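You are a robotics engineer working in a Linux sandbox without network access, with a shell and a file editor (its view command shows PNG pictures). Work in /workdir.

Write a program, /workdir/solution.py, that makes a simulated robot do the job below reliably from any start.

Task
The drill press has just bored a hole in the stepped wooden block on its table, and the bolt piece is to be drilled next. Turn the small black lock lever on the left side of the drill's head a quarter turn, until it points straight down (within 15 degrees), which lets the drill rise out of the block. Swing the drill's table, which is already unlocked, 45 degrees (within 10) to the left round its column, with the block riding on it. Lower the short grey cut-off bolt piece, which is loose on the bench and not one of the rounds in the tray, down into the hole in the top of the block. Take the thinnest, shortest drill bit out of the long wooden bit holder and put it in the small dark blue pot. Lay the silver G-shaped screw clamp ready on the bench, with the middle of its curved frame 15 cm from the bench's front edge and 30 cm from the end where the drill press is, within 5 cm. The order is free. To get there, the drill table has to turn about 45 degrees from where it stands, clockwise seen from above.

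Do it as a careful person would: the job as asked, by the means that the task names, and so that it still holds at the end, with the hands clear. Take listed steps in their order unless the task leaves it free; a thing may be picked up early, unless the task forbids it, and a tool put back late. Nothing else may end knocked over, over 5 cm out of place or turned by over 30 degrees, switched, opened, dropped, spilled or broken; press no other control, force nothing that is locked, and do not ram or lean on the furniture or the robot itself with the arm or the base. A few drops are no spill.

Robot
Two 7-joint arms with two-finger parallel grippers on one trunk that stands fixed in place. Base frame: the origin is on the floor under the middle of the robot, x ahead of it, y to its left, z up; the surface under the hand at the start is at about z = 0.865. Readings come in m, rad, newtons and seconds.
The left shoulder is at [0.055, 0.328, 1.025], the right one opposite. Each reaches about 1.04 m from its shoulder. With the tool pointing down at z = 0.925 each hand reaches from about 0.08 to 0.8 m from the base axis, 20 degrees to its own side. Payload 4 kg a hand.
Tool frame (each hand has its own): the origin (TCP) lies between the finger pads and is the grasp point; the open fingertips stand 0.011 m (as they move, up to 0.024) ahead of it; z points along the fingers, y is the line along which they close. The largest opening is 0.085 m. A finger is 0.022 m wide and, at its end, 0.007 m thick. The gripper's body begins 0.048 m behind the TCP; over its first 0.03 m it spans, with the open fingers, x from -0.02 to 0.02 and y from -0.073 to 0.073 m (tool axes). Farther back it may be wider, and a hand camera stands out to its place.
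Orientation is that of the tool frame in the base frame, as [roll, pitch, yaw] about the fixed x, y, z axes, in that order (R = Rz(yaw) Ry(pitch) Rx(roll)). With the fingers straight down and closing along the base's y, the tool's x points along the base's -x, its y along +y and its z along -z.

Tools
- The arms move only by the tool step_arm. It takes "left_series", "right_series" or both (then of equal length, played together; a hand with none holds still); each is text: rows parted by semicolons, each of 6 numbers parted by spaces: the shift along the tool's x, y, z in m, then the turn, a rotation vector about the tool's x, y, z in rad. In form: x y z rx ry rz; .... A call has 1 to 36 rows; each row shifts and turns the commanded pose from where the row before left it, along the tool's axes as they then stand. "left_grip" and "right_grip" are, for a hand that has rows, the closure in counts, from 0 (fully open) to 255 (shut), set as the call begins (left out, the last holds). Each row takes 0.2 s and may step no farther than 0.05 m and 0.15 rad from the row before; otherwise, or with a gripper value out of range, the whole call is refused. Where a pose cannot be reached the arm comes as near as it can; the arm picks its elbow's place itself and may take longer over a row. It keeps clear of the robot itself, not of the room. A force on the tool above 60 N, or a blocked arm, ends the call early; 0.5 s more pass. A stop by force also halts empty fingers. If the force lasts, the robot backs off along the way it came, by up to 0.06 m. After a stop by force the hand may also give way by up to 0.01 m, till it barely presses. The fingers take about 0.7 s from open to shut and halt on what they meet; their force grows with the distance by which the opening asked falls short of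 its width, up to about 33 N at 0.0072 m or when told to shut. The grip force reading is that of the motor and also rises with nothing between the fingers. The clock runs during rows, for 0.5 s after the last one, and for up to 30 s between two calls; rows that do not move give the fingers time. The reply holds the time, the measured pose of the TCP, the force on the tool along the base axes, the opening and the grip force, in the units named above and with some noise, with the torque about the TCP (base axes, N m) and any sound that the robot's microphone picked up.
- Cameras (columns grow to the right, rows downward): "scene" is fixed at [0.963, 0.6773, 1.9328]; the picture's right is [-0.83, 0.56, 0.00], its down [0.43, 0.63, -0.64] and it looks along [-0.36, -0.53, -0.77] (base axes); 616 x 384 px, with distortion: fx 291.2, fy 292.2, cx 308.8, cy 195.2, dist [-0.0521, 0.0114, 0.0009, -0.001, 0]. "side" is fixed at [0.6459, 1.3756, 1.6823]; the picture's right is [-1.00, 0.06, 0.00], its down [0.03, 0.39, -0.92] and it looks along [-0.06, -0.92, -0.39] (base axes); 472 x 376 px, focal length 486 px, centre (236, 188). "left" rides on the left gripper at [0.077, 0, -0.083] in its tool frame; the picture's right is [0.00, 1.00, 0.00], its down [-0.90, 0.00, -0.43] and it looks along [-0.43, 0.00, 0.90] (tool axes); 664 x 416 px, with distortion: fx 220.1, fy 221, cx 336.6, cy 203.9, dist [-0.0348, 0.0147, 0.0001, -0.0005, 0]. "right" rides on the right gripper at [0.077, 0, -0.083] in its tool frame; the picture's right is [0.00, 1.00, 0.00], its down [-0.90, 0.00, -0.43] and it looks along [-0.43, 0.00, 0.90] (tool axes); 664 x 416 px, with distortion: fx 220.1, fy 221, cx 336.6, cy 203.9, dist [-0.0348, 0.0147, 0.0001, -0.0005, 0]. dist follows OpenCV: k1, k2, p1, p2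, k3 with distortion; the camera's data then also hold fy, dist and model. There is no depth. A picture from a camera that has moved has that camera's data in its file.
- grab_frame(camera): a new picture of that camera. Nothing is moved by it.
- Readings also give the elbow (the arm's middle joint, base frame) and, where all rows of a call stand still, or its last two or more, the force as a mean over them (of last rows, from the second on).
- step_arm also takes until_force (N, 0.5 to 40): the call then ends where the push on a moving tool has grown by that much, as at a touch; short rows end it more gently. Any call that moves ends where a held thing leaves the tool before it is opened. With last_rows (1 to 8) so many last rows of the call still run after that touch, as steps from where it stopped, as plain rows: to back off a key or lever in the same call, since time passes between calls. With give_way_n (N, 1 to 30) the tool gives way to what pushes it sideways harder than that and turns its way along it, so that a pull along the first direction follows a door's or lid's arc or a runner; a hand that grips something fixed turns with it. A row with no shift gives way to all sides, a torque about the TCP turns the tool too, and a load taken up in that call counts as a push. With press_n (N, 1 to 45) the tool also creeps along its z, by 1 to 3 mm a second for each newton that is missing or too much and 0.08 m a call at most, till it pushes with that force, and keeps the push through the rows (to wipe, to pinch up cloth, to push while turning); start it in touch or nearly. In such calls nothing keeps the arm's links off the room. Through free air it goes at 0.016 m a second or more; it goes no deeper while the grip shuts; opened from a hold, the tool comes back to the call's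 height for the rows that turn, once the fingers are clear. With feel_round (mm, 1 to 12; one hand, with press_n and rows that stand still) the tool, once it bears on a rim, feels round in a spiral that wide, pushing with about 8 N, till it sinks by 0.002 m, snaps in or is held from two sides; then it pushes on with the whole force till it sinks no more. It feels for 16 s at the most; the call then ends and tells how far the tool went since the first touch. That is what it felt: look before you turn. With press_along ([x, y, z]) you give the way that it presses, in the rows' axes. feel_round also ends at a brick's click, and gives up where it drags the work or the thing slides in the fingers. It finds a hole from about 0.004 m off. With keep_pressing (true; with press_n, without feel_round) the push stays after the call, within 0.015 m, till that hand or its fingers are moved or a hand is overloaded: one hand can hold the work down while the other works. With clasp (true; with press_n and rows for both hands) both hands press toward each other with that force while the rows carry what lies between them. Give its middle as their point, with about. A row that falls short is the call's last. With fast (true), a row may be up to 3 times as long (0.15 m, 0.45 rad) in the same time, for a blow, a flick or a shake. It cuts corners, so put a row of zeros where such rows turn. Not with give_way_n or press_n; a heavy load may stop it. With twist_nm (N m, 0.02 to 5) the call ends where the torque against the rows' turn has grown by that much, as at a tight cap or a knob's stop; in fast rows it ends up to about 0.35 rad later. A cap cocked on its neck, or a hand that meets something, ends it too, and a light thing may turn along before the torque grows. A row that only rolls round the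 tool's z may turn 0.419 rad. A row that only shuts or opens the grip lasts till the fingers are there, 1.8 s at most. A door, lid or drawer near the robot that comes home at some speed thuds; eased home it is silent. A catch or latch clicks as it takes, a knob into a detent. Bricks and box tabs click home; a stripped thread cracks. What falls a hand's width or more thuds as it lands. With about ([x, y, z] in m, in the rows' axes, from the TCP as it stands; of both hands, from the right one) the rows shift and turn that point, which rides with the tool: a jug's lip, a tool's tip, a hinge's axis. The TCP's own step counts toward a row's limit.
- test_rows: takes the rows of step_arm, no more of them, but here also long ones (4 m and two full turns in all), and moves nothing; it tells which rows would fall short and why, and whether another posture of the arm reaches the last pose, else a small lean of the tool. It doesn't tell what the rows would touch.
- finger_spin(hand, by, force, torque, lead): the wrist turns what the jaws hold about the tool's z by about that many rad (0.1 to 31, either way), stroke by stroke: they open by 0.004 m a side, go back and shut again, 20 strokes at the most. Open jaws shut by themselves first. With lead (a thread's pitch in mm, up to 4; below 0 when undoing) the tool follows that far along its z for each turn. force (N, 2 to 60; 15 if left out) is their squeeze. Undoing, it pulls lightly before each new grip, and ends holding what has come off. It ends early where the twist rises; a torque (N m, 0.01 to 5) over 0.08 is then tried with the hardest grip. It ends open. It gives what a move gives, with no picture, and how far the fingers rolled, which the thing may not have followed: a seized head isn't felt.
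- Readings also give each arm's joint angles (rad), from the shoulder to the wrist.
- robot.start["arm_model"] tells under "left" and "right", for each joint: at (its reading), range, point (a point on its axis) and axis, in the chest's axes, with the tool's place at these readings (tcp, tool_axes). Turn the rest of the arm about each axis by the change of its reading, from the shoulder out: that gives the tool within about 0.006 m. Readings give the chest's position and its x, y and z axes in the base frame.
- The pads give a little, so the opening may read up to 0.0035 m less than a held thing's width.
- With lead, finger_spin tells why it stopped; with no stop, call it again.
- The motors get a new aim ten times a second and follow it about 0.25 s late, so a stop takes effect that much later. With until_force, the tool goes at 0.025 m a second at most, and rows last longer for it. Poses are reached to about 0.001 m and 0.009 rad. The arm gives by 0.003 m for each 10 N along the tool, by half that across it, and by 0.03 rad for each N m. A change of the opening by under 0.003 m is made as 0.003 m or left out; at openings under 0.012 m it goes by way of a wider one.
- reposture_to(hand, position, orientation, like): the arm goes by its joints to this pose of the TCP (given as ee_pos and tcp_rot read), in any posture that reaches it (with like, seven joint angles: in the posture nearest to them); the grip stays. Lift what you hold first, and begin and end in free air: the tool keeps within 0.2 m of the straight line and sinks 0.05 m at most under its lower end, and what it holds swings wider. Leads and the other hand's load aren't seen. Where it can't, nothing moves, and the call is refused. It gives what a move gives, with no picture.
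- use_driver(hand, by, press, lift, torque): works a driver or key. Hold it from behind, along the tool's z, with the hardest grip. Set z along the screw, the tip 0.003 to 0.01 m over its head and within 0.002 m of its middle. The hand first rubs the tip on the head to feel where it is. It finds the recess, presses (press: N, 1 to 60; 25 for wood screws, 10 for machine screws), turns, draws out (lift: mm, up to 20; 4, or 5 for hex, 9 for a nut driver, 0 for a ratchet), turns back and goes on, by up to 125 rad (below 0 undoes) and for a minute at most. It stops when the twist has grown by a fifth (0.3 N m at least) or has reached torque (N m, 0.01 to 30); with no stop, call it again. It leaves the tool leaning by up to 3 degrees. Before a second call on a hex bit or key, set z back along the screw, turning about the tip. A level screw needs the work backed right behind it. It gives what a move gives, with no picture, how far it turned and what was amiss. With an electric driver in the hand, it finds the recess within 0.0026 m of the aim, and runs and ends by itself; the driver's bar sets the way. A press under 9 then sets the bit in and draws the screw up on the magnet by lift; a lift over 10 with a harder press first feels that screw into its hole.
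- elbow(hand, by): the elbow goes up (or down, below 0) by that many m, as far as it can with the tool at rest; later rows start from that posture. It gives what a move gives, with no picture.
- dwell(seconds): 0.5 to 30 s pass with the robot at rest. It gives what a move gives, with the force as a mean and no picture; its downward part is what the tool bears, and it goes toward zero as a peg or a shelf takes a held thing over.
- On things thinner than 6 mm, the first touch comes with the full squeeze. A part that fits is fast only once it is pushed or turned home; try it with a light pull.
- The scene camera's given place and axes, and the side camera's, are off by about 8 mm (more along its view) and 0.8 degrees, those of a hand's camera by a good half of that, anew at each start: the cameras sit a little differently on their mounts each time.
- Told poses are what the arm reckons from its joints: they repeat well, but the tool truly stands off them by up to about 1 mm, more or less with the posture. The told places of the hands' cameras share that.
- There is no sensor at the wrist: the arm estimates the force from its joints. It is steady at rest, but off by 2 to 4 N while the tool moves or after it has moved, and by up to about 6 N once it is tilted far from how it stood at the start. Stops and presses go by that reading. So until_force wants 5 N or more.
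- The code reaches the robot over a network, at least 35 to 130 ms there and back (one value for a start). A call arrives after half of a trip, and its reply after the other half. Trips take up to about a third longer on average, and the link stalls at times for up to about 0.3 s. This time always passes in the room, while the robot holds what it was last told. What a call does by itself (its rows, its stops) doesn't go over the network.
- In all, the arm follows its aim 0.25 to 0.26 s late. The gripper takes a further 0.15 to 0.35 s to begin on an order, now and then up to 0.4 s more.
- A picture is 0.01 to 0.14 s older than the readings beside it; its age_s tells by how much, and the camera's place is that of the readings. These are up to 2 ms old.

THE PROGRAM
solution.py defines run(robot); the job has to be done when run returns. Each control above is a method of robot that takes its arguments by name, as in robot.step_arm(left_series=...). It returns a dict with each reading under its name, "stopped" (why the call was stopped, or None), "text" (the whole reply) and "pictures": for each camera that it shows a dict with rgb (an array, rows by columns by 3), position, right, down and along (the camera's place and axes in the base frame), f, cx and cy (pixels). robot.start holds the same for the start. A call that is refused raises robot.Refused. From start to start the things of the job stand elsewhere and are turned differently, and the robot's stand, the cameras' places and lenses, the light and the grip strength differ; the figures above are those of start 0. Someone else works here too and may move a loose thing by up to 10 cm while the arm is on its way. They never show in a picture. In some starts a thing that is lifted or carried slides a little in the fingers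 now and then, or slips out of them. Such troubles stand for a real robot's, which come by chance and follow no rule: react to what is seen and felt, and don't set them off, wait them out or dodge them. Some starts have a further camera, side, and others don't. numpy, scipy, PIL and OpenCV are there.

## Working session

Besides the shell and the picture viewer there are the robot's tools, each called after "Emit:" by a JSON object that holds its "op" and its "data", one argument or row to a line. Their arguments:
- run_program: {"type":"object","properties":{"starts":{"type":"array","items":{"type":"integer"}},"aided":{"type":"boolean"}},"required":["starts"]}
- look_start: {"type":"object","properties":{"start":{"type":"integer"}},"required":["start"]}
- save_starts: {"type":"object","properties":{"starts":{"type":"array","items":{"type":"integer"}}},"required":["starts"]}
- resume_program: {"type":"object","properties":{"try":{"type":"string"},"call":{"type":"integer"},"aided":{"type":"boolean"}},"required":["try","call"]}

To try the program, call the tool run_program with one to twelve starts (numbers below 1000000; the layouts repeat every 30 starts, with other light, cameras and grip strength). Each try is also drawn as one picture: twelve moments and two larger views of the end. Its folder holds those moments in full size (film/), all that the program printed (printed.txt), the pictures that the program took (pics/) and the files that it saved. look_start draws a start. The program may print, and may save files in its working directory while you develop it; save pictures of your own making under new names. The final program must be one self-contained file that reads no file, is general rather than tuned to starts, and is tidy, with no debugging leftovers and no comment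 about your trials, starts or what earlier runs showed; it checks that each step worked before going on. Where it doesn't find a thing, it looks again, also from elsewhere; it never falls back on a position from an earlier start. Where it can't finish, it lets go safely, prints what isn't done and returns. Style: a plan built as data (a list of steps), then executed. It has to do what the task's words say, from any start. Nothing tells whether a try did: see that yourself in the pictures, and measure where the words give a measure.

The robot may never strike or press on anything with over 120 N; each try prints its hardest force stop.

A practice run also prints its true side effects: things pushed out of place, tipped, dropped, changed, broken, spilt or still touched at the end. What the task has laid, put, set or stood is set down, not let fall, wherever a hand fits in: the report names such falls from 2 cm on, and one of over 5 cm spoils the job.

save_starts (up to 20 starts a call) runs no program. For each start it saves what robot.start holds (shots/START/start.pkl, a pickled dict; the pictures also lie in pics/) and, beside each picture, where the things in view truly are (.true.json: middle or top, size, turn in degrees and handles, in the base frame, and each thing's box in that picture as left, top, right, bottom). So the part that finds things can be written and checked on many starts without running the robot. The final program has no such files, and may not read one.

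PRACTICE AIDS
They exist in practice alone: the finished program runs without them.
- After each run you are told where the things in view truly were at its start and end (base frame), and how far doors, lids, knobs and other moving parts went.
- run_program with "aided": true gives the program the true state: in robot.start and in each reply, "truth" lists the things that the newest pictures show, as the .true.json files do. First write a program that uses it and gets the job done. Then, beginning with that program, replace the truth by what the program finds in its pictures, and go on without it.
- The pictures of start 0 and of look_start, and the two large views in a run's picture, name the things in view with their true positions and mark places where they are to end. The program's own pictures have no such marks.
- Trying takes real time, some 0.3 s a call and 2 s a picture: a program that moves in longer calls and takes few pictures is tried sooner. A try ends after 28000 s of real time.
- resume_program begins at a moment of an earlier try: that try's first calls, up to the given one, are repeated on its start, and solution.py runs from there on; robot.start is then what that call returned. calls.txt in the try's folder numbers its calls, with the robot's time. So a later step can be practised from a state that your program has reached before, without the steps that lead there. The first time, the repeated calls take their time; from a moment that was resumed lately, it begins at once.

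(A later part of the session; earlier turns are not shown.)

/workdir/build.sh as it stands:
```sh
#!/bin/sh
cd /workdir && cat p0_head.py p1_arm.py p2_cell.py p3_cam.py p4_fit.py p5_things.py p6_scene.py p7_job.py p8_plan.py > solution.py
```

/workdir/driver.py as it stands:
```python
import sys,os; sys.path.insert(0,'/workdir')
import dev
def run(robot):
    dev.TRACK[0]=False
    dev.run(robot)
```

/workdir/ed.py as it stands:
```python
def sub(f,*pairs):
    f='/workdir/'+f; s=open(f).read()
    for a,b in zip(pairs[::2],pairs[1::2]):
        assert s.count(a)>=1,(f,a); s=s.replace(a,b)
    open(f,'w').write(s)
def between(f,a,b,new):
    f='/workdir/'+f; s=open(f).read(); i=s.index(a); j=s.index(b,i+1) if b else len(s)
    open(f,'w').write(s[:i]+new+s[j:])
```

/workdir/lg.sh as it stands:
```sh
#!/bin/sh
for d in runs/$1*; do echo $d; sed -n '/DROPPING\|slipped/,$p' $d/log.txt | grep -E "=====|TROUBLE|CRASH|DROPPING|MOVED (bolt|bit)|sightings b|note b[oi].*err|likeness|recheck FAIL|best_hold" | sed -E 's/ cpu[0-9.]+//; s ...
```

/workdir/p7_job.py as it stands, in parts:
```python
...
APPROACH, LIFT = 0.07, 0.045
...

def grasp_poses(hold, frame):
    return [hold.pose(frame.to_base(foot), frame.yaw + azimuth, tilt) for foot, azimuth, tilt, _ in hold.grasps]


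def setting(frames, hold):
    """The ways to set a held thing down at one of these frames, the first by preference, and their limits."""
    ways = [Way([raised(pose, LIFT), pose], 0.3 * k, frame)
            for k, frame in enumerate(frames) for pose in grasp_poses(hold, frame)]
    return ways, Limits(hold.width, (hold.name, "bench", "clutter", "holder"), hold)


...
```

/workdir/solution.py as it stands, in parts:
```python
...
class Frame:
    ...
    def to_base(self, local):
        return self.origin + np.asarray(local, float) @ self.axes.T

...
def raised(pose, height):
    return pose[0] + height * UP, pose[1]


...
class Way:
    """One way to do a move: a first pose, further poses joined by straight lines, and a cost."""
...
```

```bash
cd /workdir && cp old/final_076.py solution.py; ./lg.sh 078
```

```text
runs/078_start3
69 DROPPING bit holder [0.7705 0.3465 0.885 ] []
69 TROUBLE the left arm finds no clear way
74 note -0.0 err [0.3 0.4] true [0.408 0.143 0.896] yaw -23.0 tilt 179
76 ===== put the bit in the pot
93 S n=2 -0.68@[0.425 0.126]F -0.71@[0.407 0.145]F
93 S n=2 -0.16@[0.576 0.299]F -0.52@[0.575 0.012]F -0.69@[0.55 0.162]F
102 S n=2 -0.61@[0.414 0.131]F
102 S n=2 -0.62@[0.581 0.014]F -0.77@[0.26 0.214]F -0.77@[0.262 0.214]F
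139 S n=9 -0.11@[1.042 0.723]F -0.20@[1.022 0.756]F -0.26@[0.658 0.708]F
147 S n=2 -0.44@[1.048 0.726]F -0.63@[1.024 0.726]F
147 S n=2 -0.17@[0.986 0.809]F -0.26@[1.153 0.82]F -0.31@[1.136 0.872]F
155 S n=2 -0.25@[0.999 0.781]F
155 S n=2 -0.27@[1.158 0.803]F -0.28@[0.862 0.739]F -0.30@[0.986 0.921]F
163 S n=2 -0.80@[0.674 0.692]F -0.87@[0.643 0.677]F
163 S n=2 -0.19@[0.515 0.539]F -0.40@[0.559 0.591]F -0.52@[0.743 0.599]F
163 TROUBLE the bit is not to be seen
163 ===== put the bit in the pot
179 S n=2 -0.70@[0.401 0.144]F -0.73@[0.419 0.142]F
179 S n=2 -0.24@[0.579 0.301]F -0.39@[0.571 0.011]F -0.71@[0.577 0.147]F
187 S n=2 -0.60@[0.417 0.124]F
187 S n=2 -0.67@[0.543 0.005]F -0.70@[0.556 0.149]F -0.74@[0.515 0.]F
224 S n=9 -0.13@[1.041 0.722]F -0.25@[0.658 0.708]F -0.36@[0.677 0.652]F
232 S n=2 -0.49@[1.047 0.727]F -0.70@[1.022 0.726]F
232 S n=2 -0.24@[0.985 0.818]F -0.26@[1.152 0.83]F -0.39@[1.137 0.871]F
240 S n=2 -0.82@[0.679 0.718]F -0.85@[0.641 0.674]F
240 S n=2 -0.21@[0.517 0.539]F -0.26@[0.498 0.556]F -0.41@[0.56 0.591]F
248 S n=2 -0.61@[0.672 0.645]F
248 S n=2 -0.28@[0.524 0.495]F -0.39@[0.772 0.57]F -0.58@[0.742 0.599]F
248 TROUBLE the bit is not to be seen
248 ===== put the bit in the pot
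264 S n=2 -0.66@[0.409 0.143]F -0.72@[0.423 0.125]F
264 S n=2 -0.40@[0.577 0.011]F -0.46@[0.579 0.298]F -0.67@[0.549 0.161]F
272 S n=2 -0.56@[0.416 0.125]F
272 S n=2 -0.68@[0.565 0.174]F -0.73@[0.572 0.158]F -0.78@[0.264 0.213]F
309 S n=9 -0.13@[1.04 0.725]F -0.18@[1.021 0.76]F -0.23@[0.657 0.708]F
317 S n=2 -0.42@[1.047 0.725]F -0.65@[1.025 0.725]F
317 S n=2 -0.20@[0.986 0.809]F -0.25@[1.138 0.875]F -0.33@[1.153 0.804]F
325 S n=2 -0.24@[0.995 0.789]F
325 S n=2 -0.20@[0.862 0.741]F -0.26@[0.991 0.828]F -0.32@[0.986 0.921]F
333 S n=2 -0.89@[0.643 0.676]F -1.07@[0.659 0.677]F
333 S n=2 -0.20@[0.515 0.538]F -0.26@[0.495 0.556]F -0.62@[0.743 0.599]F
333 TROUBLE the bit is not to be seen
333 ===== get the hands clear
runs/078_start4
70 DROPPING bit holder [0.7709 0.2462 0.885 ] []
70 TROUBLE the left arm finds no clear way
75 note -0.3 err [0.5 -0.8] true [0.406 0.044 0.896] yaw 4.0 tilt 179
77 ===== put the bit in the pot
94 S n=2 -0.61@[0.417 0.024]F -0.63@[0.407 0.043]F
94 S n=2 -0.30@[0.282 0.204]F -0.53@[0.578 0.044]F -0.64@[0.548 0.058]F
102 S n=2 -0.62@[0.409 0.029]F
102 S n=2 -0.44@[0.571 0.202]F -0.59@[0.572 -0.091]F -0.71@[0.517 -0.047]F
140 S n=9 -0.19@[1.033 0.63]F -0.24@[1.017 0.658]F -0.27@[0.544 0.612]F
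150 S n=2 -0.58@[1.055 0.61]F -0.76@[1.014 0.614]F
150 S n=2 -0.28@[0.993 0.687]F -0.37@[0.987 0.701]F -0.38@[1.154 0.724]F
158 S n=2 -0.38@[0.995 0.685]F -0.67@[1.031 0.671]F
158 S n=2 -0.28@[0.989 0.714]F -0.33@[0.985 0.818]F -0.46@[0.993 0.692]F
166 S n=2 -0.31@[0.527 0.569]F -0.79@[0.559 0.588]F
166 S n=2 -0.22@[0.529 0.558]F -0.24@[0.412 0.455]F -0.29@[0.654 0.488]F
166 TROUBLE the bit is not to be seen
166 ===== put the bit in the pot
184 S n=2 -0.65@[0.408 0.042]F
184 S n=2 -0.26@[0.282 0.204]F -0.54@[0.577 0.045]F -0.56@[0.58 -0.094]F
192 S n=2 -0.60@[0.411 0.021]F
192 S n=2 -0.47@[0.569 0.199]F -0.60@[0.544 -0.098]F -0.61@[0.566 0.168]F
233 S n=9 -0.21@[1.032 0.631]F -0.22@[0.523 0.579]F -0.25@[0.679 -0.511 0.987]F
243 S n=2 -0.55@[1.043 0.627]F -0.79@[1.004 0.613]F
243 S n=2 -0.07@[0.873 0.47]F -0.27@[0.994 0.692]F -0.33@[0.99 0.714]F
251 S n=2 -1.58@[0.892 0.469]F
251 S n=2 -0.43@[0.736 0.56]F -0.49@[0.98 0.373]F -0.57@[0.739 0.503]F
259 S n=2 -0.28@[0.531 0.562]F -0.68@[0.544 0.589]F
259 S n=2 -0.28@[0.531 0.562]F -0.30@[0.386 0.435]F -0.49@[0.665 0.493]F
269 S n=2 -0.18@[0.569 -0.398 0.987]F -0.47@[0.577 -0.371 0.987]F -0.57@[0.58 -0.362 0.899]F
269 S n=2 -0.18@[0.569 -0.398 0.987]F -0.28@[0.666 -0.577]F -0.45@[0.578 -0.359]F
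269 TROUBLE the bit is not to be seen
269 ===== put the bit in the pot
288 S n=2 -0.68@[0.409 0.039]F
288 S n=2 -0.31@[0.284 0.205]F -0.53@[0.58 -0.093]F -0.60@[0.518 -0.047]F
296 S n=2 -0.55@[0.41 0.026]F
296 S n=2 -0.42@[0.566 0.198]F -0.65@[0.543 -0.097]F -0.66@[0.508 -0.128]F
336 S n=9 -0.19@[1.032 0.632]F -0.22@[0.523 0.579]F -0.22@[0.679 -0.509 0.987]F
346 S n=2 -0.54@[1.044 0.628]F -0.83@[1.004 0.613]F
346 S n=2 -0.17@[0.876 0.468]F -0.34@[0.99 0.714]F -0.37@[0.994 0.691]F
354 S n=2 -0.31@[0.528 0.561]F -0.71@[0.542 0.588]F
354 S n=2 -0.23@[0.682 0.512]F -0.28@[0.384 0.434]F -0.29@[0.418 0.406]F
364 S n=2 -0.09@[0.57 -0.411 0.987]F -0.39@[0.568 -0.429 0.987]F -0.46@[0.574 -0.375 0.899]F
364 S n=2 -0.09@[0.57 -0.411 0.987]F -0.13@[0.604 -0.673]F -0.24@[0.517 -0.525]F
364 TROUBLE the bit is not to be seen
364 ===== get the hands clear
runs/078_start7
69 DROPPING bit holder [0.772 0.3456 0.885 ] []
69 TROUBLE the left arm finds no clear way
74 note -0.1 err [-0. -1.3] true [0.41 0.143 0.896] yaw -24.0 tilt 180
76 ===== put the bit in the pot
93 S n=2 -0.73@[0.422 0.132]F
93 S n=2 -0.22@[0.579 0.298]F -0.47@[0.45 0.074]F -0.52@[0.563 0.295]F
102 S n=2 -0.60@[0.419 0.126]F
102 S n=2 -0.47@[0.27 0.312]F -0.55@[0.459 0.067]F -0.71@[0.545 0.007]F
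139 S n=9 -0.09@[1.04 0.729]F -0.23@[0.599 -0.334 0.899]F -0.25@[0.659 0.708]F
147 S n=2 -0.49@[1.048 0.724]F -0.70@[1.028 0.725]F
147 S n=2 -0.21@[0.988 0.815]F -0.28@[0.996 0.791]F -0.36@[1.14 0.881]F
157 S n=2 -0.30@[0.593 -0.422 0.899]F -0.32@[0.593 -0.402 0.899]F -0.57@[0.706 -0.273 0.987]F
157 S n=2 -0.22@[0.583 -0.506]F -0.30@[0.593 -0.422 0.899]F -0.32@[0.593 -0.402 0.899]F
167 S n=2 -0.87@[0.647 0.678]F -1.04@[0.664 0.683]F
167 S n=2 -0.24@[0.516 0.545]F -0.45@[0.563 0.591]F -0.65@[0.745 0.599]F
167 TROUBLE the bit is not to be seen
167 ===== put the bit in the pot
183 S n=2 -0.67@[0.427 0.123]F -0.70@[0.416 0.143]F
183 S n=2 -0.38@[0.58 0.01]F -0.43@[0.453 0.07]F -0.56@[0.582 0.297]F
192 S n=2 -0.64@[0.421 0.124]F
192 S n=2 -0.46@[0.468 0.047]F -0.67@[0.572 0.155]F -0.72@[0.578 0.127]F
229 S n=9 -0.10@[1.038 0.73]F -0.23@[0.599 -0.373 0.899]F -0.26@[0.679 0.65]F
237 S n=2 -0.48@[1.048 0.724]F
237 S n=2 -0.21@[0.989 0.816]F -0.28@[0.996 0.792]F -0.53@[0.864 0.735]F
247 S n=2 -0.40@[0.795 -0.303 0.899]F -0.46@[0.592 -0.404 0.899]F -0.60@[0.79 -0.393 0.899]F
247 S n=2 -0.30@[0.587 -0.531]F -0.40@[0.795 -0.303 0.899]F -0.46@[0.592 -0.404 0.899]F
257 S n=2 -0.63@[0.674 0.646]F
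257 S n=2 -0.29@[0.52 0.502]F -0.45@[0.771 0.567]F -0.63@[0.674 0.646]F
257 TROUBLE the bit is not to be seen
257 ===== put the bit in the pot
273 S n=2 -0.63@[0.413 0.14]F -0.63@[0.422 0.122]F
273 S n=2 -0.21@[0.276 0.314]F -0.47@[0.469 0.048]F -0.65@[0.578 0.091]F
282 S n=2 -0.59@[0.418 0.128]F
282 S n=2 -0.54@[0.459 0.065]F -0.71@[0.516 0.001]F -0.75@[0.546 0.007]F
319 S n=9 -0.06@[1.038 0.73]F -0.28@[0.679 0.65]F -0.33@[0.599 -0.409 0.899]F
327 S n=2 -0.53@[1.048 0.725]F -0.83@[1.018 0.719]F
327 S n=2 -0.22@[0.989 0.808]F -0.32@[1.143 0.867]F -0.51@[0.982 0.899]F
335 S n=2 -0.68@[0.674 0.644]F
335 S n=2 -0.26@[0.521 0.664]F -0.29@[0.522 0.5]F -0.64@[0.744 0.597]F
345 S n=2 -0.20@[0.597 -0.265 0.899]F -0.46@[0.716 -0.276 0.987]F -0.51@[0.692 -0.423 0.987]F
345 S n=2 -0.20@[0.597 -0.265 0.899]F -0.21@[0.609 -0.243]F -0.30@[0.456 -0.271]F
345 TROUBLE the bit is not to be seen
345 ===== get the hands clear
```

```bash
cd /workdir && python3 - <<'EOF'
from ed import sub
sub('p7_job.py','''def grasp_poses(hold, frame):
    return [hold.pose(frame.to_base(foot), frame.yaw + azimuth, tilt) for foot, azimuth, tilt, _ in hold.grasps]
''','''def grasp_poses(hold, frame, lean=0):
    return [hold.pose(frame.to_base(foot), frame.yaw + azimuth, tilt + lean) for foot, azimuth, tilt, _ in hold.grasps]
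''')
sub('p7_job.py','''    ways = [Way([raised(pose, LIFT), pose], 0.3 * k, frame)
            for k, frame in enumerate(frames) for pose in grasp_poses(hold, frame)]
''','''    lean = 60 if hold.name == "bit" and hold.can_stand else 0  # the bit is laid down, being too thin to stand safely
    ways = [Way([raised(pose, LIFT), pose], 0.3 * k, frame)
            for k, frame in enumerate(frames) for pose in grasp_poses(hold, frame, lean)]
''')
EOF
cp driver.py solution.py; echo '[{"bit":[["holder",-0.14,-0.04,0.02]],"only":["find","put","get"]},{"bit":[["holder",-0.14,-0.04,0.02]],"only":["find","put","get"]}]' > drops.json; rm -rf runs/078*/pics runs/078*/shots.pkl
```

```text
(no output)
```

Emit:
{"op": "run_program", "data": {
  "starts": [3,7],
  "aided": true
}}

```text
start 3: the program ran to its end; ended at 435 s after 205 calls; force stops 1, the hardest at 253 N; side effects: none; picture: runs/079_start3/film.png
truly, at the start (base frame, m): quill lock lever middle [0.61, -0.303, 1.272], turned to 90.0 degrees (shut 0.0, open 90.0); drill table middle [0.676, -0.347, 0.978], turned to 0.0 degrees (shut 0.0, open 60.0); cut-off bolt piece middle [0.431, -0.237, 0.878], turned -132.0 degrees; holding block bore top [0.652, -0.361, 1.009], turned -90.0 degrees; 3 mm drill bit middle [0.91, 0.386, 0.903], turned 30.0 degrees; dip pot middle [1.015, 0.078, 0.89], turned 41.0 degrees; rusty screw clamp middle [0.552, 0.095, 0.877], turned -90.0 degrees; workbench top [0.65, 0.49, 0.865], turned -90.0 degrees; start button middle [0.589, -0.347, 1.289], slid to -0.0 (shut 0.0, open 0.004); chuck sleeve middle [0.652, -0.361, 1.155], turned to 0.0 degrees (shut -290.0, open 700.0); 9.5 mm drill bit middle [0.652, -0.361, 1.089], turned -90.0 degrees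; chuck collar middle [0.652, -0.361, 1.179], turned to -0.0 degrees (shut 0.0, open 360.0); speed dial middle [0.582, -0.367, 1.319], turned to -0.0 degrees (shut 0.0, open 220.0); vice screw middle [0.57, 0.319, 0.908], turned to -0.0 degrees (shut -4200.0, open 3540.0); split holding block middle [0.652, -0.355, 1.01], turned -90.0 degrees; quill middle [0.652, -0.361, 1.256], slid to -0.0 (shut -0.036, open 0.014)
truly, at the end (base frame, m): quill lock lever middle [0.61, -0.303, 1.272], turned to 90.0 degrees (shut 0.0, open 90.0); drill table middle [0.676, -0.347, 0.978], turned to 0.0 degrees (shut 0.0, open 60.0); holding block bore top [0.652, -0.361, 1.009], turned -90.0 degrees; 3 mm drill bit middle [1.016, 0.076, 0.891], turned -2.0 degrees; dip pot middle [1.015, 0.078, 0.89], turned 41.0 degrees; rusty screw clamp middle [0.552, 0.095, 0.877], turned -90.0 degrees; speed dial middle [0.582, -0.367, 1.319], turned to -0.0 degrees (shut 0.0, open 220.0); start button middle [0.589, -0.347, 1.289], slid to -0.0 (shut 0.0, open 0.004); feed handle middle [0.692, -0.443, 1.298], turned to -0.0 degrees (shut -122.0, open 48.0); chuck collar middle [0.652, -0.361, 1.179], turned to -0.0 degrees (shut 0.0, open 360.0); chuck sleeve middle [0.652, -0.361, 1.155], turned to 0.0 degrees (shut -290.0, open 700.0); quill middle [0.652, -0.361, 1.256], slid to -0.0 (shut -0.036, open 0.014); 9.5 mm drill bit middle [0.652, -0.361, 1.089], turned -90.0 degrees; vice jaw middle [0.57, 0.41, 0.897], slid to -0.0 (shut -0.035, open 0.03); split holding block middle [0.652, -0.355, 1.01], turned -90.0 degrees; drill vice middle [0.57, 0.397, 0.893], turned -90.0 degrees
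truly, parts that move: quill lock lever turns from 0 (shut) to 90 (open) degrees: 90 at the start, 90 to 90 on the way, 90 at the end; drill table turns from 0 (shut) to 60 (open) degrees: 0 at the start, 0 to 0 on the way, 0 at the end; start button slides from 0 (shut) to 4 (open) mm: -0 at the start, -0 to -0 on the way, -0 at the end; chuck sleeve turns from -290 (shut) to 700 (open) degrees: 0 at the start, 0 to 0 on the way, 0 at the end; chuck collar turns from 0 (shut) to 360 (open) degrees: -0 at the start, -0 to -0 on the way, -0 at the end; speed dial turns from 0 (shut) to 220 (open) degrees: -0 at the start, -0 to -0 on the way, -0 at the end; vice screw turns from -4200 (shut) to 3540 (open) degrees: -0 at the start, -0 to -0 on the way, -0 at the end; quill slides from -36 (shut) to 14 (open) mm: -0 at the start, -0 to -0 on the way, -0 at the end
put the bit in the pot: the left arm finds no clear way
put the bit in the pot: the bit did not come between the fingers
put the bit in the pot: the bit slipped out of the fingers
undone []

start 7: the program ran to its end; ended at 284 s after 130 calls; force stops 0; side effects: none; picture: runs/079_start7/film.png
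truly, at the start (base frame, m): quill lock lever middle [0.61, -0.303, 1.272], turned to 90.0 degrees (shut 0.0, open 90.0); drill table middle [0.676, -0.347, 0.978], turned to 0.0 degrees (shut 0.0, open 60.0); cut-off bolt piece middle [0.455, 0.069, 0.878], turned 97.0 degrees; holding block bore top [0.652, -0.361, 1.009], turned -90.0 degrees; 3 mm drill bit middle [0.91, 0.386, 0.903], turned 30.0 degrees; dip pot middle [0.998, 0.081, 0.89], turned -57.0 degrees; rusty screw clamp middle [0.552, 0.095, 0.877], turned -90.0 degrees; workbench top [0.65, 0.49, 0.865], turned -90.0 degrees; start button middle [0.589, -0.347, 1.289], slid to -0.0 (shut 0.0, open 0.004); stop button middle [0.592, -0.385, 1.289], slid to -0.0 (shut 0.0, open 0.004); chuck sleeve middle [0.652, -0.361, 1.155], turned to 0.0 degrees (shut -290.0, open 700.0); 9.5 mm drill bit middle [0.652, -0.361, 1.089], turned -90.0 degrees; chuck collar middle [0.652, -0.361, 1.179], turned to -0.0 degrees (shut 0.0, open 360.0); speed dial middle [0.582, -0.367, 1.319], turned to -0.0 degrees (shut 0.0, open 220.0); vice screw middle [0.57, 0.319, 0.908], turned to -0.0 degrees (shut -4200.0, open 3540.0); split holding block middle [0.652, -0.355, 1.01], turned -90.0 degrees
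truly, at the end (base frame, m): quill lock lever middle [0.61, -0.303, 1.272], turned to 90.0 degrees (shut 0.0, open 90.0); drill table middle [0.676, -0.347, 0.978], turned to 0.0 degrees (shut 0.0, open 60.0); cut-off bolt piece middle [0.455, 0.069, 0.878], turned 97.0 degrees; holding block bore top [0.652, -0.361, 1.009], turned -90.0 degrees; 3 mm drill bit middle [0.999, 0.082, 0.891], turned 113.0 degrees; dip pot middle [0.998, 0.081, 0.89], turned -57.0 degrees; rusty screw clamp middle [0.552, 0.095, 0.877], turned -90.0 degrees; workbench top [0.65, 0.49, 0.865], turned -90.0 degrees; pine offcut middle [0.55, 0.64, 0.875], turned -78.0 degrees; stop button middle [0.592, -0.385, 1.289], slid to -0.0 (shut 0.0, open 0.004); feed handle middle [0.692, -0.443, 1.298], turned to -0.0 degrees (shut -122.0, open 48.0); pine packer middle [0.64, 0.63, 0.881], turned -98.0 degrees; speed dial middle [0.582, -0.367, 1.319], turned to -0.0 degrees (shut 0.0, open 220.0); chuck collar middle [0.652, -0.361, 1.179], turned to -0.0 degrees (shut 0.0, open 360.0); chuck sleeve middle [0.652, -0.361, 1.155], turned to 0.0 degrees (shut -290.0, open 700.0); start button middle [0.589, -0.347, 1.289], slid to -0.0 (shut 0.0, open 0.004)
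truly, parts that move: quill lock lever turns from 0 (shut) to 90 (open) degrees: 90 at the start, 90 to 90 on the way, 90 at the end; drill table turns from 0 (shut) to 60 (open) degrees: 0 at the start, 0 to 0 on the way, 0 at the end; start button slides from 0 (shut) to 4 (open) mm: -0 at the start, -0 to -0 on the way, -0 at the end; stop button slides from 0 (shut) to 4 (open) mm: -0 at the start, -0 to -0 on the way, -0 at the end; chuck sleeve turns from -290 (shut) to 700 (open) degrees: 0 at the start, 0 to 0 on the way, 0 at the end; chuck collar turns from 0 (shut) to 360 (open) degrees: -0 at the start, -0 to -0 on the way, -0 at the end; speed dial turns from 0 (shut) to 220 (open) degrees: -0 at the start, -0 to -0 on the way, -0 at the end; vice screw turns from -4200 (shut) to 3540 (open) degrees: -0 at the start, -0 to -0 on the way, -0 at the end
put the bit in the pot: the left arm finds no clear way
undone []
```

```bash
cd /workdir && cp old/final_076.py solution.py; ./lg.sh 079 | head -50
```

```text
runs/079_start3
69 DROPPING bit holder [0.7703 0.3467 0.885 ] []
69 TROUBLE the left arm finds no clear way
74 note -0.0 err [-20.9 16.3] true [0.43 0.127 0.881] yaw 27.0 tilt 118
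75 MOVED bit [0.43 0.127 0.881] -> [0.432 0.126 0.866] tilt 90 yaw 54.0
76 ===== put the bit in the pot
93 S n=2 0.14@[0.432 0.128]F
93 note 144.5 FALLEN err [-0.3 1.8] true [0.432 0.126 0.866] yaw 54.0 tilt 90
93 best_hold bit ('left', -36, 0)
101 likeness 0.98
101 note 144.3 FALLEN err [0.3 1.2] true [0.432 0.126 0.866] yaw 54.0 tilt 90
104 MOVED bit [0.432 0.126 0.866] -> [0.268 -0.02 0.866] tilt 90 yaw -149.0
105 MOVED bit [0.268 -0.02 0.866] -> [0.258 -0.026 0.866] tilt 90 yaw 31.0
106 TROUBLE the bit did not come between the fingers
106 ===== put the bit in the pot
123 S n=2 -0.80@[0.441 0.145]F -0.80@[0.451 0.111]F
123 S n=2 0.24@[0.257 -0.026]F -0.44@[0.591 0.031]F -0.50@[0.584 0.291]F
133 S n=2 0.31@[0.258 -0.024]F
133 note 120.8 FALLEN err [0.2 1.6] true [0.258 -0.026 0.866] yaw 31.0 tilt 90
133 best_hold bit ('right', -36, 0)
139 likeness 0.99
139 note 121.1 FALLEN err [0.8 0.2] true [0.258 -0.026 0.866] yaw 31.0 tilt 90
143 TROUBLE the bit slipped out of the fingers
143 note 121.1 FALLEN err [17. -24.2] true [0.258 -0.027 0.866] yaw 32.0 tilt 90
145 ===== put the bit in the pot
168 S n=2 0.29@[0.259 -0.026]F
168 note 122.4 FALLEN err [1.4 1.3] true [0.258 -0.027 0.866] yaw 32.0 tilt 90
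168 best_hold bit ('right', -36, 0)
173 likeness 0.99
173 note 122.1 FALLEN err [1.4 1.6] true [0.258 -0.027 0.866] yaw 32.0 tilt 90
188 MOVED bit [1.023 0.081 0.919] -> [1.016 0.076 0.891] tilt 46 yaw -2.0
189 note 0.0 FALLEN err [-1.1 2.7] true [1.016 0.076 0.891] yaw -2.0 tilt 46
203 ===== get the hands clear
runs/079_start7
69 DROPPING bit holder [0.7721 0.3452 0.885 ] []
69 TROUBLE the left arm finds no clear way
74 note -0.1 err [-21.9 13.8] true [0.432 0.128 0.881] yaw 40.0 tilt 118
75 MOVED bit [0.432 0.128 0.881] -> [0.435 0.125 0.866] tilt 90 yaw 54.0
76 ===== put the bit in the pot
93 S n=2 0.15@[0.436 0.126]F
93 note 144.0 FALLEN err [1. 0.5] true [0.435 0.125 0.866] yaw 54.0 tilt 90
93 best_hold bit ('right', -36, 0)
103 likeness 0.99
103 note 143.7 FALLEN err [1. 0.7] true [0.435 0.125 0.866] yaw 54.0 tilt 90
117 MOVED bit [1.014 0.069 0.929] -> [0.999 0.082 0.891] tilt 46 yaw 113.0
118 note 0.0 FALLEN err [0.2 -1.8] true [0.999 0.082 0.891] yaw 113.0 tilt 46
127 ===== get the hands clear
```

```bash
cd /workdir && ls && ls runs | tail -20 && grep -n -i "stop\|force" runs/079_start3/log.txt | head -60
```

```text
__pycache__
build.sh
chk.py
dev.py
driver.py
drops.json
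dv.py
e1.py
ed.py
ends_069.png
exp1.py
exp10.py
exp11.py
exp2.py
exp3.py
exp4.py
exp5.py
exp6.py
exp7.py
exp8.py
exp9.py
fake.py
holes.pkl
keep
kin.py
lg.sh
mont.py
old
p0_head.py
p1_arm.py
p2_cell.py
p3_cam.py
p4_fit.py
p5_things.py
p6_scene.py
p7_job.py
p8_plan.py
picks.pkl
pics
rep.py
res.py
runs
rv.py
sh.py
shots
solution.py
start0
t1.py
t10.py
t11.py
t12.py
t13.py
t14.py
t15.py
t16.py
t17.py
t18.py
t19.py
t2.py
t20.py
t21.py
t22.py
t23.py
t24.py
t25.py
t26.py
t27.py
t28.py
t28b.py
t29.py
t3.py
t30.py
t31.py
t32.py
t33.py
t34.py
t35.py
t36.py
t37.py
t38.py
t39.py
t4.py
t40.py
t41.py
t42.py
t43.py
t44.py
t45.py
t46.py
t47.py
t48.py
t49.py
t5.py
t50.py
t51.py
t52.py
t53.py
t54.py
t55.py
t56.py
t57.py
t58.py
t59.py
t6.py
t60.py
t61.py
t62.py
t63.py
t7.py
t8.py
t9.py
tr.py
un.py
v
v.png
vf.py
zoom.py
073_start224
073_start231
073_start234
074_start234
075_start224
076_start235
076_start236
076_start237
076_start238
076_start239
077_start240
077_start241
077_start242
077_start243
077_start244
078_start3
078_start4
078_start7
079_start3
079_start7
97:[65 137s] step l [0.9021 0.3933 0.9412] F [ 1.  -1.1  3.1] w 0.0248 f0 {'until_force': 9}  
115:[73 152s] step l [0.4537 0.1114 0.9135] F [ 1.  -1.7 -1.6] w 0.0027 f36 {'until_force': 9}  
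117:[74 154s] step l [0.4525 0.1111 0.9081] F [ 1.3 -2.8 -1.7] w 0.0027 f35 {'until_force': 9}  
161:[102 210s] step l [0.4293 0.1313 0.8912] F [ 1.2 -2.2  0.6] w 0.0252 f0 {'until_force': 9}  
162:[103 212s] step l [0.4294 0.1314 0.8907] F [ 0.3 -1.   0.6] w 0.0252 f0 {'until_force': 6} stopped in row 5 (left hand): the force on the tool changed by as much as was asked; the commanded pose now lies on the row's line, as far along as the tool got {'stopped in row 5 (left hand)': "the force on the tool changed by as much as was asked; the commanded pose now lies on the row's line, as far along as the tool got"}
164:[104 213s] step l [0.4281 0.1318 0.8908] F [ 2.5 -3.   2.6] w 0.0000 f32 {'left_grip': 255} stopped in row 1 (left hand): the force on the tool passed its limit at 253 N (the readings are from after the stop); the commanded pose is now the measured one {'stopped in row 1 (left hand)': 'the force on the tool passed its limit at 253 N (the readings are from after the stop); the commanded pose is now the measured one'}
218:[140 282s] step r [ 0.2628 -0.0295  0.8911] F [-1.3  0.3  0.4] w 0.0252 f0 {'until_force': 9}  
219:[141 283s] step r [ 0.2628 -0.0295  0.8897] F [-0.7 -1.3  0.9] w 0.0252 f0 {'until_force': 6} stopped in row 6 (right hand): the force on the tool changed by as much as was asked; the commanded pose now lies on the row's line, as far along as the tool got {'stopped in row 6 (right hand)': "the force on the tool changed by as much as was asked; the commanded pose now lies on the row's line, as far along as the tool got"}
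222:[143 286s] step r [ 0.262  -0.0295  0.9173] F [-0.9 -0.8 -0.2] w 0.0000 f30  stopped in row 6 (right hand): the held thing left the tool; the commanded pose is now the measured one {'stopped in row 6 (right hand)': 'the held thing left the tool; the commanded pose is now the measured one'}
270:[174 350s] step r [ 0.2614 -0.0282  0.89  ] F [-1.3 -0.4  1.3] w 0.0248 f0 {'until_force': 9}  
271:[175 352s] step r [ 0.2614 -0.0284  0.89  ] F [-1.6 -1.2  2. ] w 0.0248 f0 {'until_force': 6} stopped in row 5 (right hand): the force on the tool changed by as much as was asked; the commanded pose now lies on the row's line, as far along as the tool got {'stopped in row 5 (right hand)': "the force on the tool changed by as much as was asked; the commanded pose now lies on the row's line, as far along as the tool got"}
291:[185 393s] step r [1.0071 0.073  0.9349] F [-0.7 -0.8  0.4] w 0.0027 f37 {'until_force': 6}  
```

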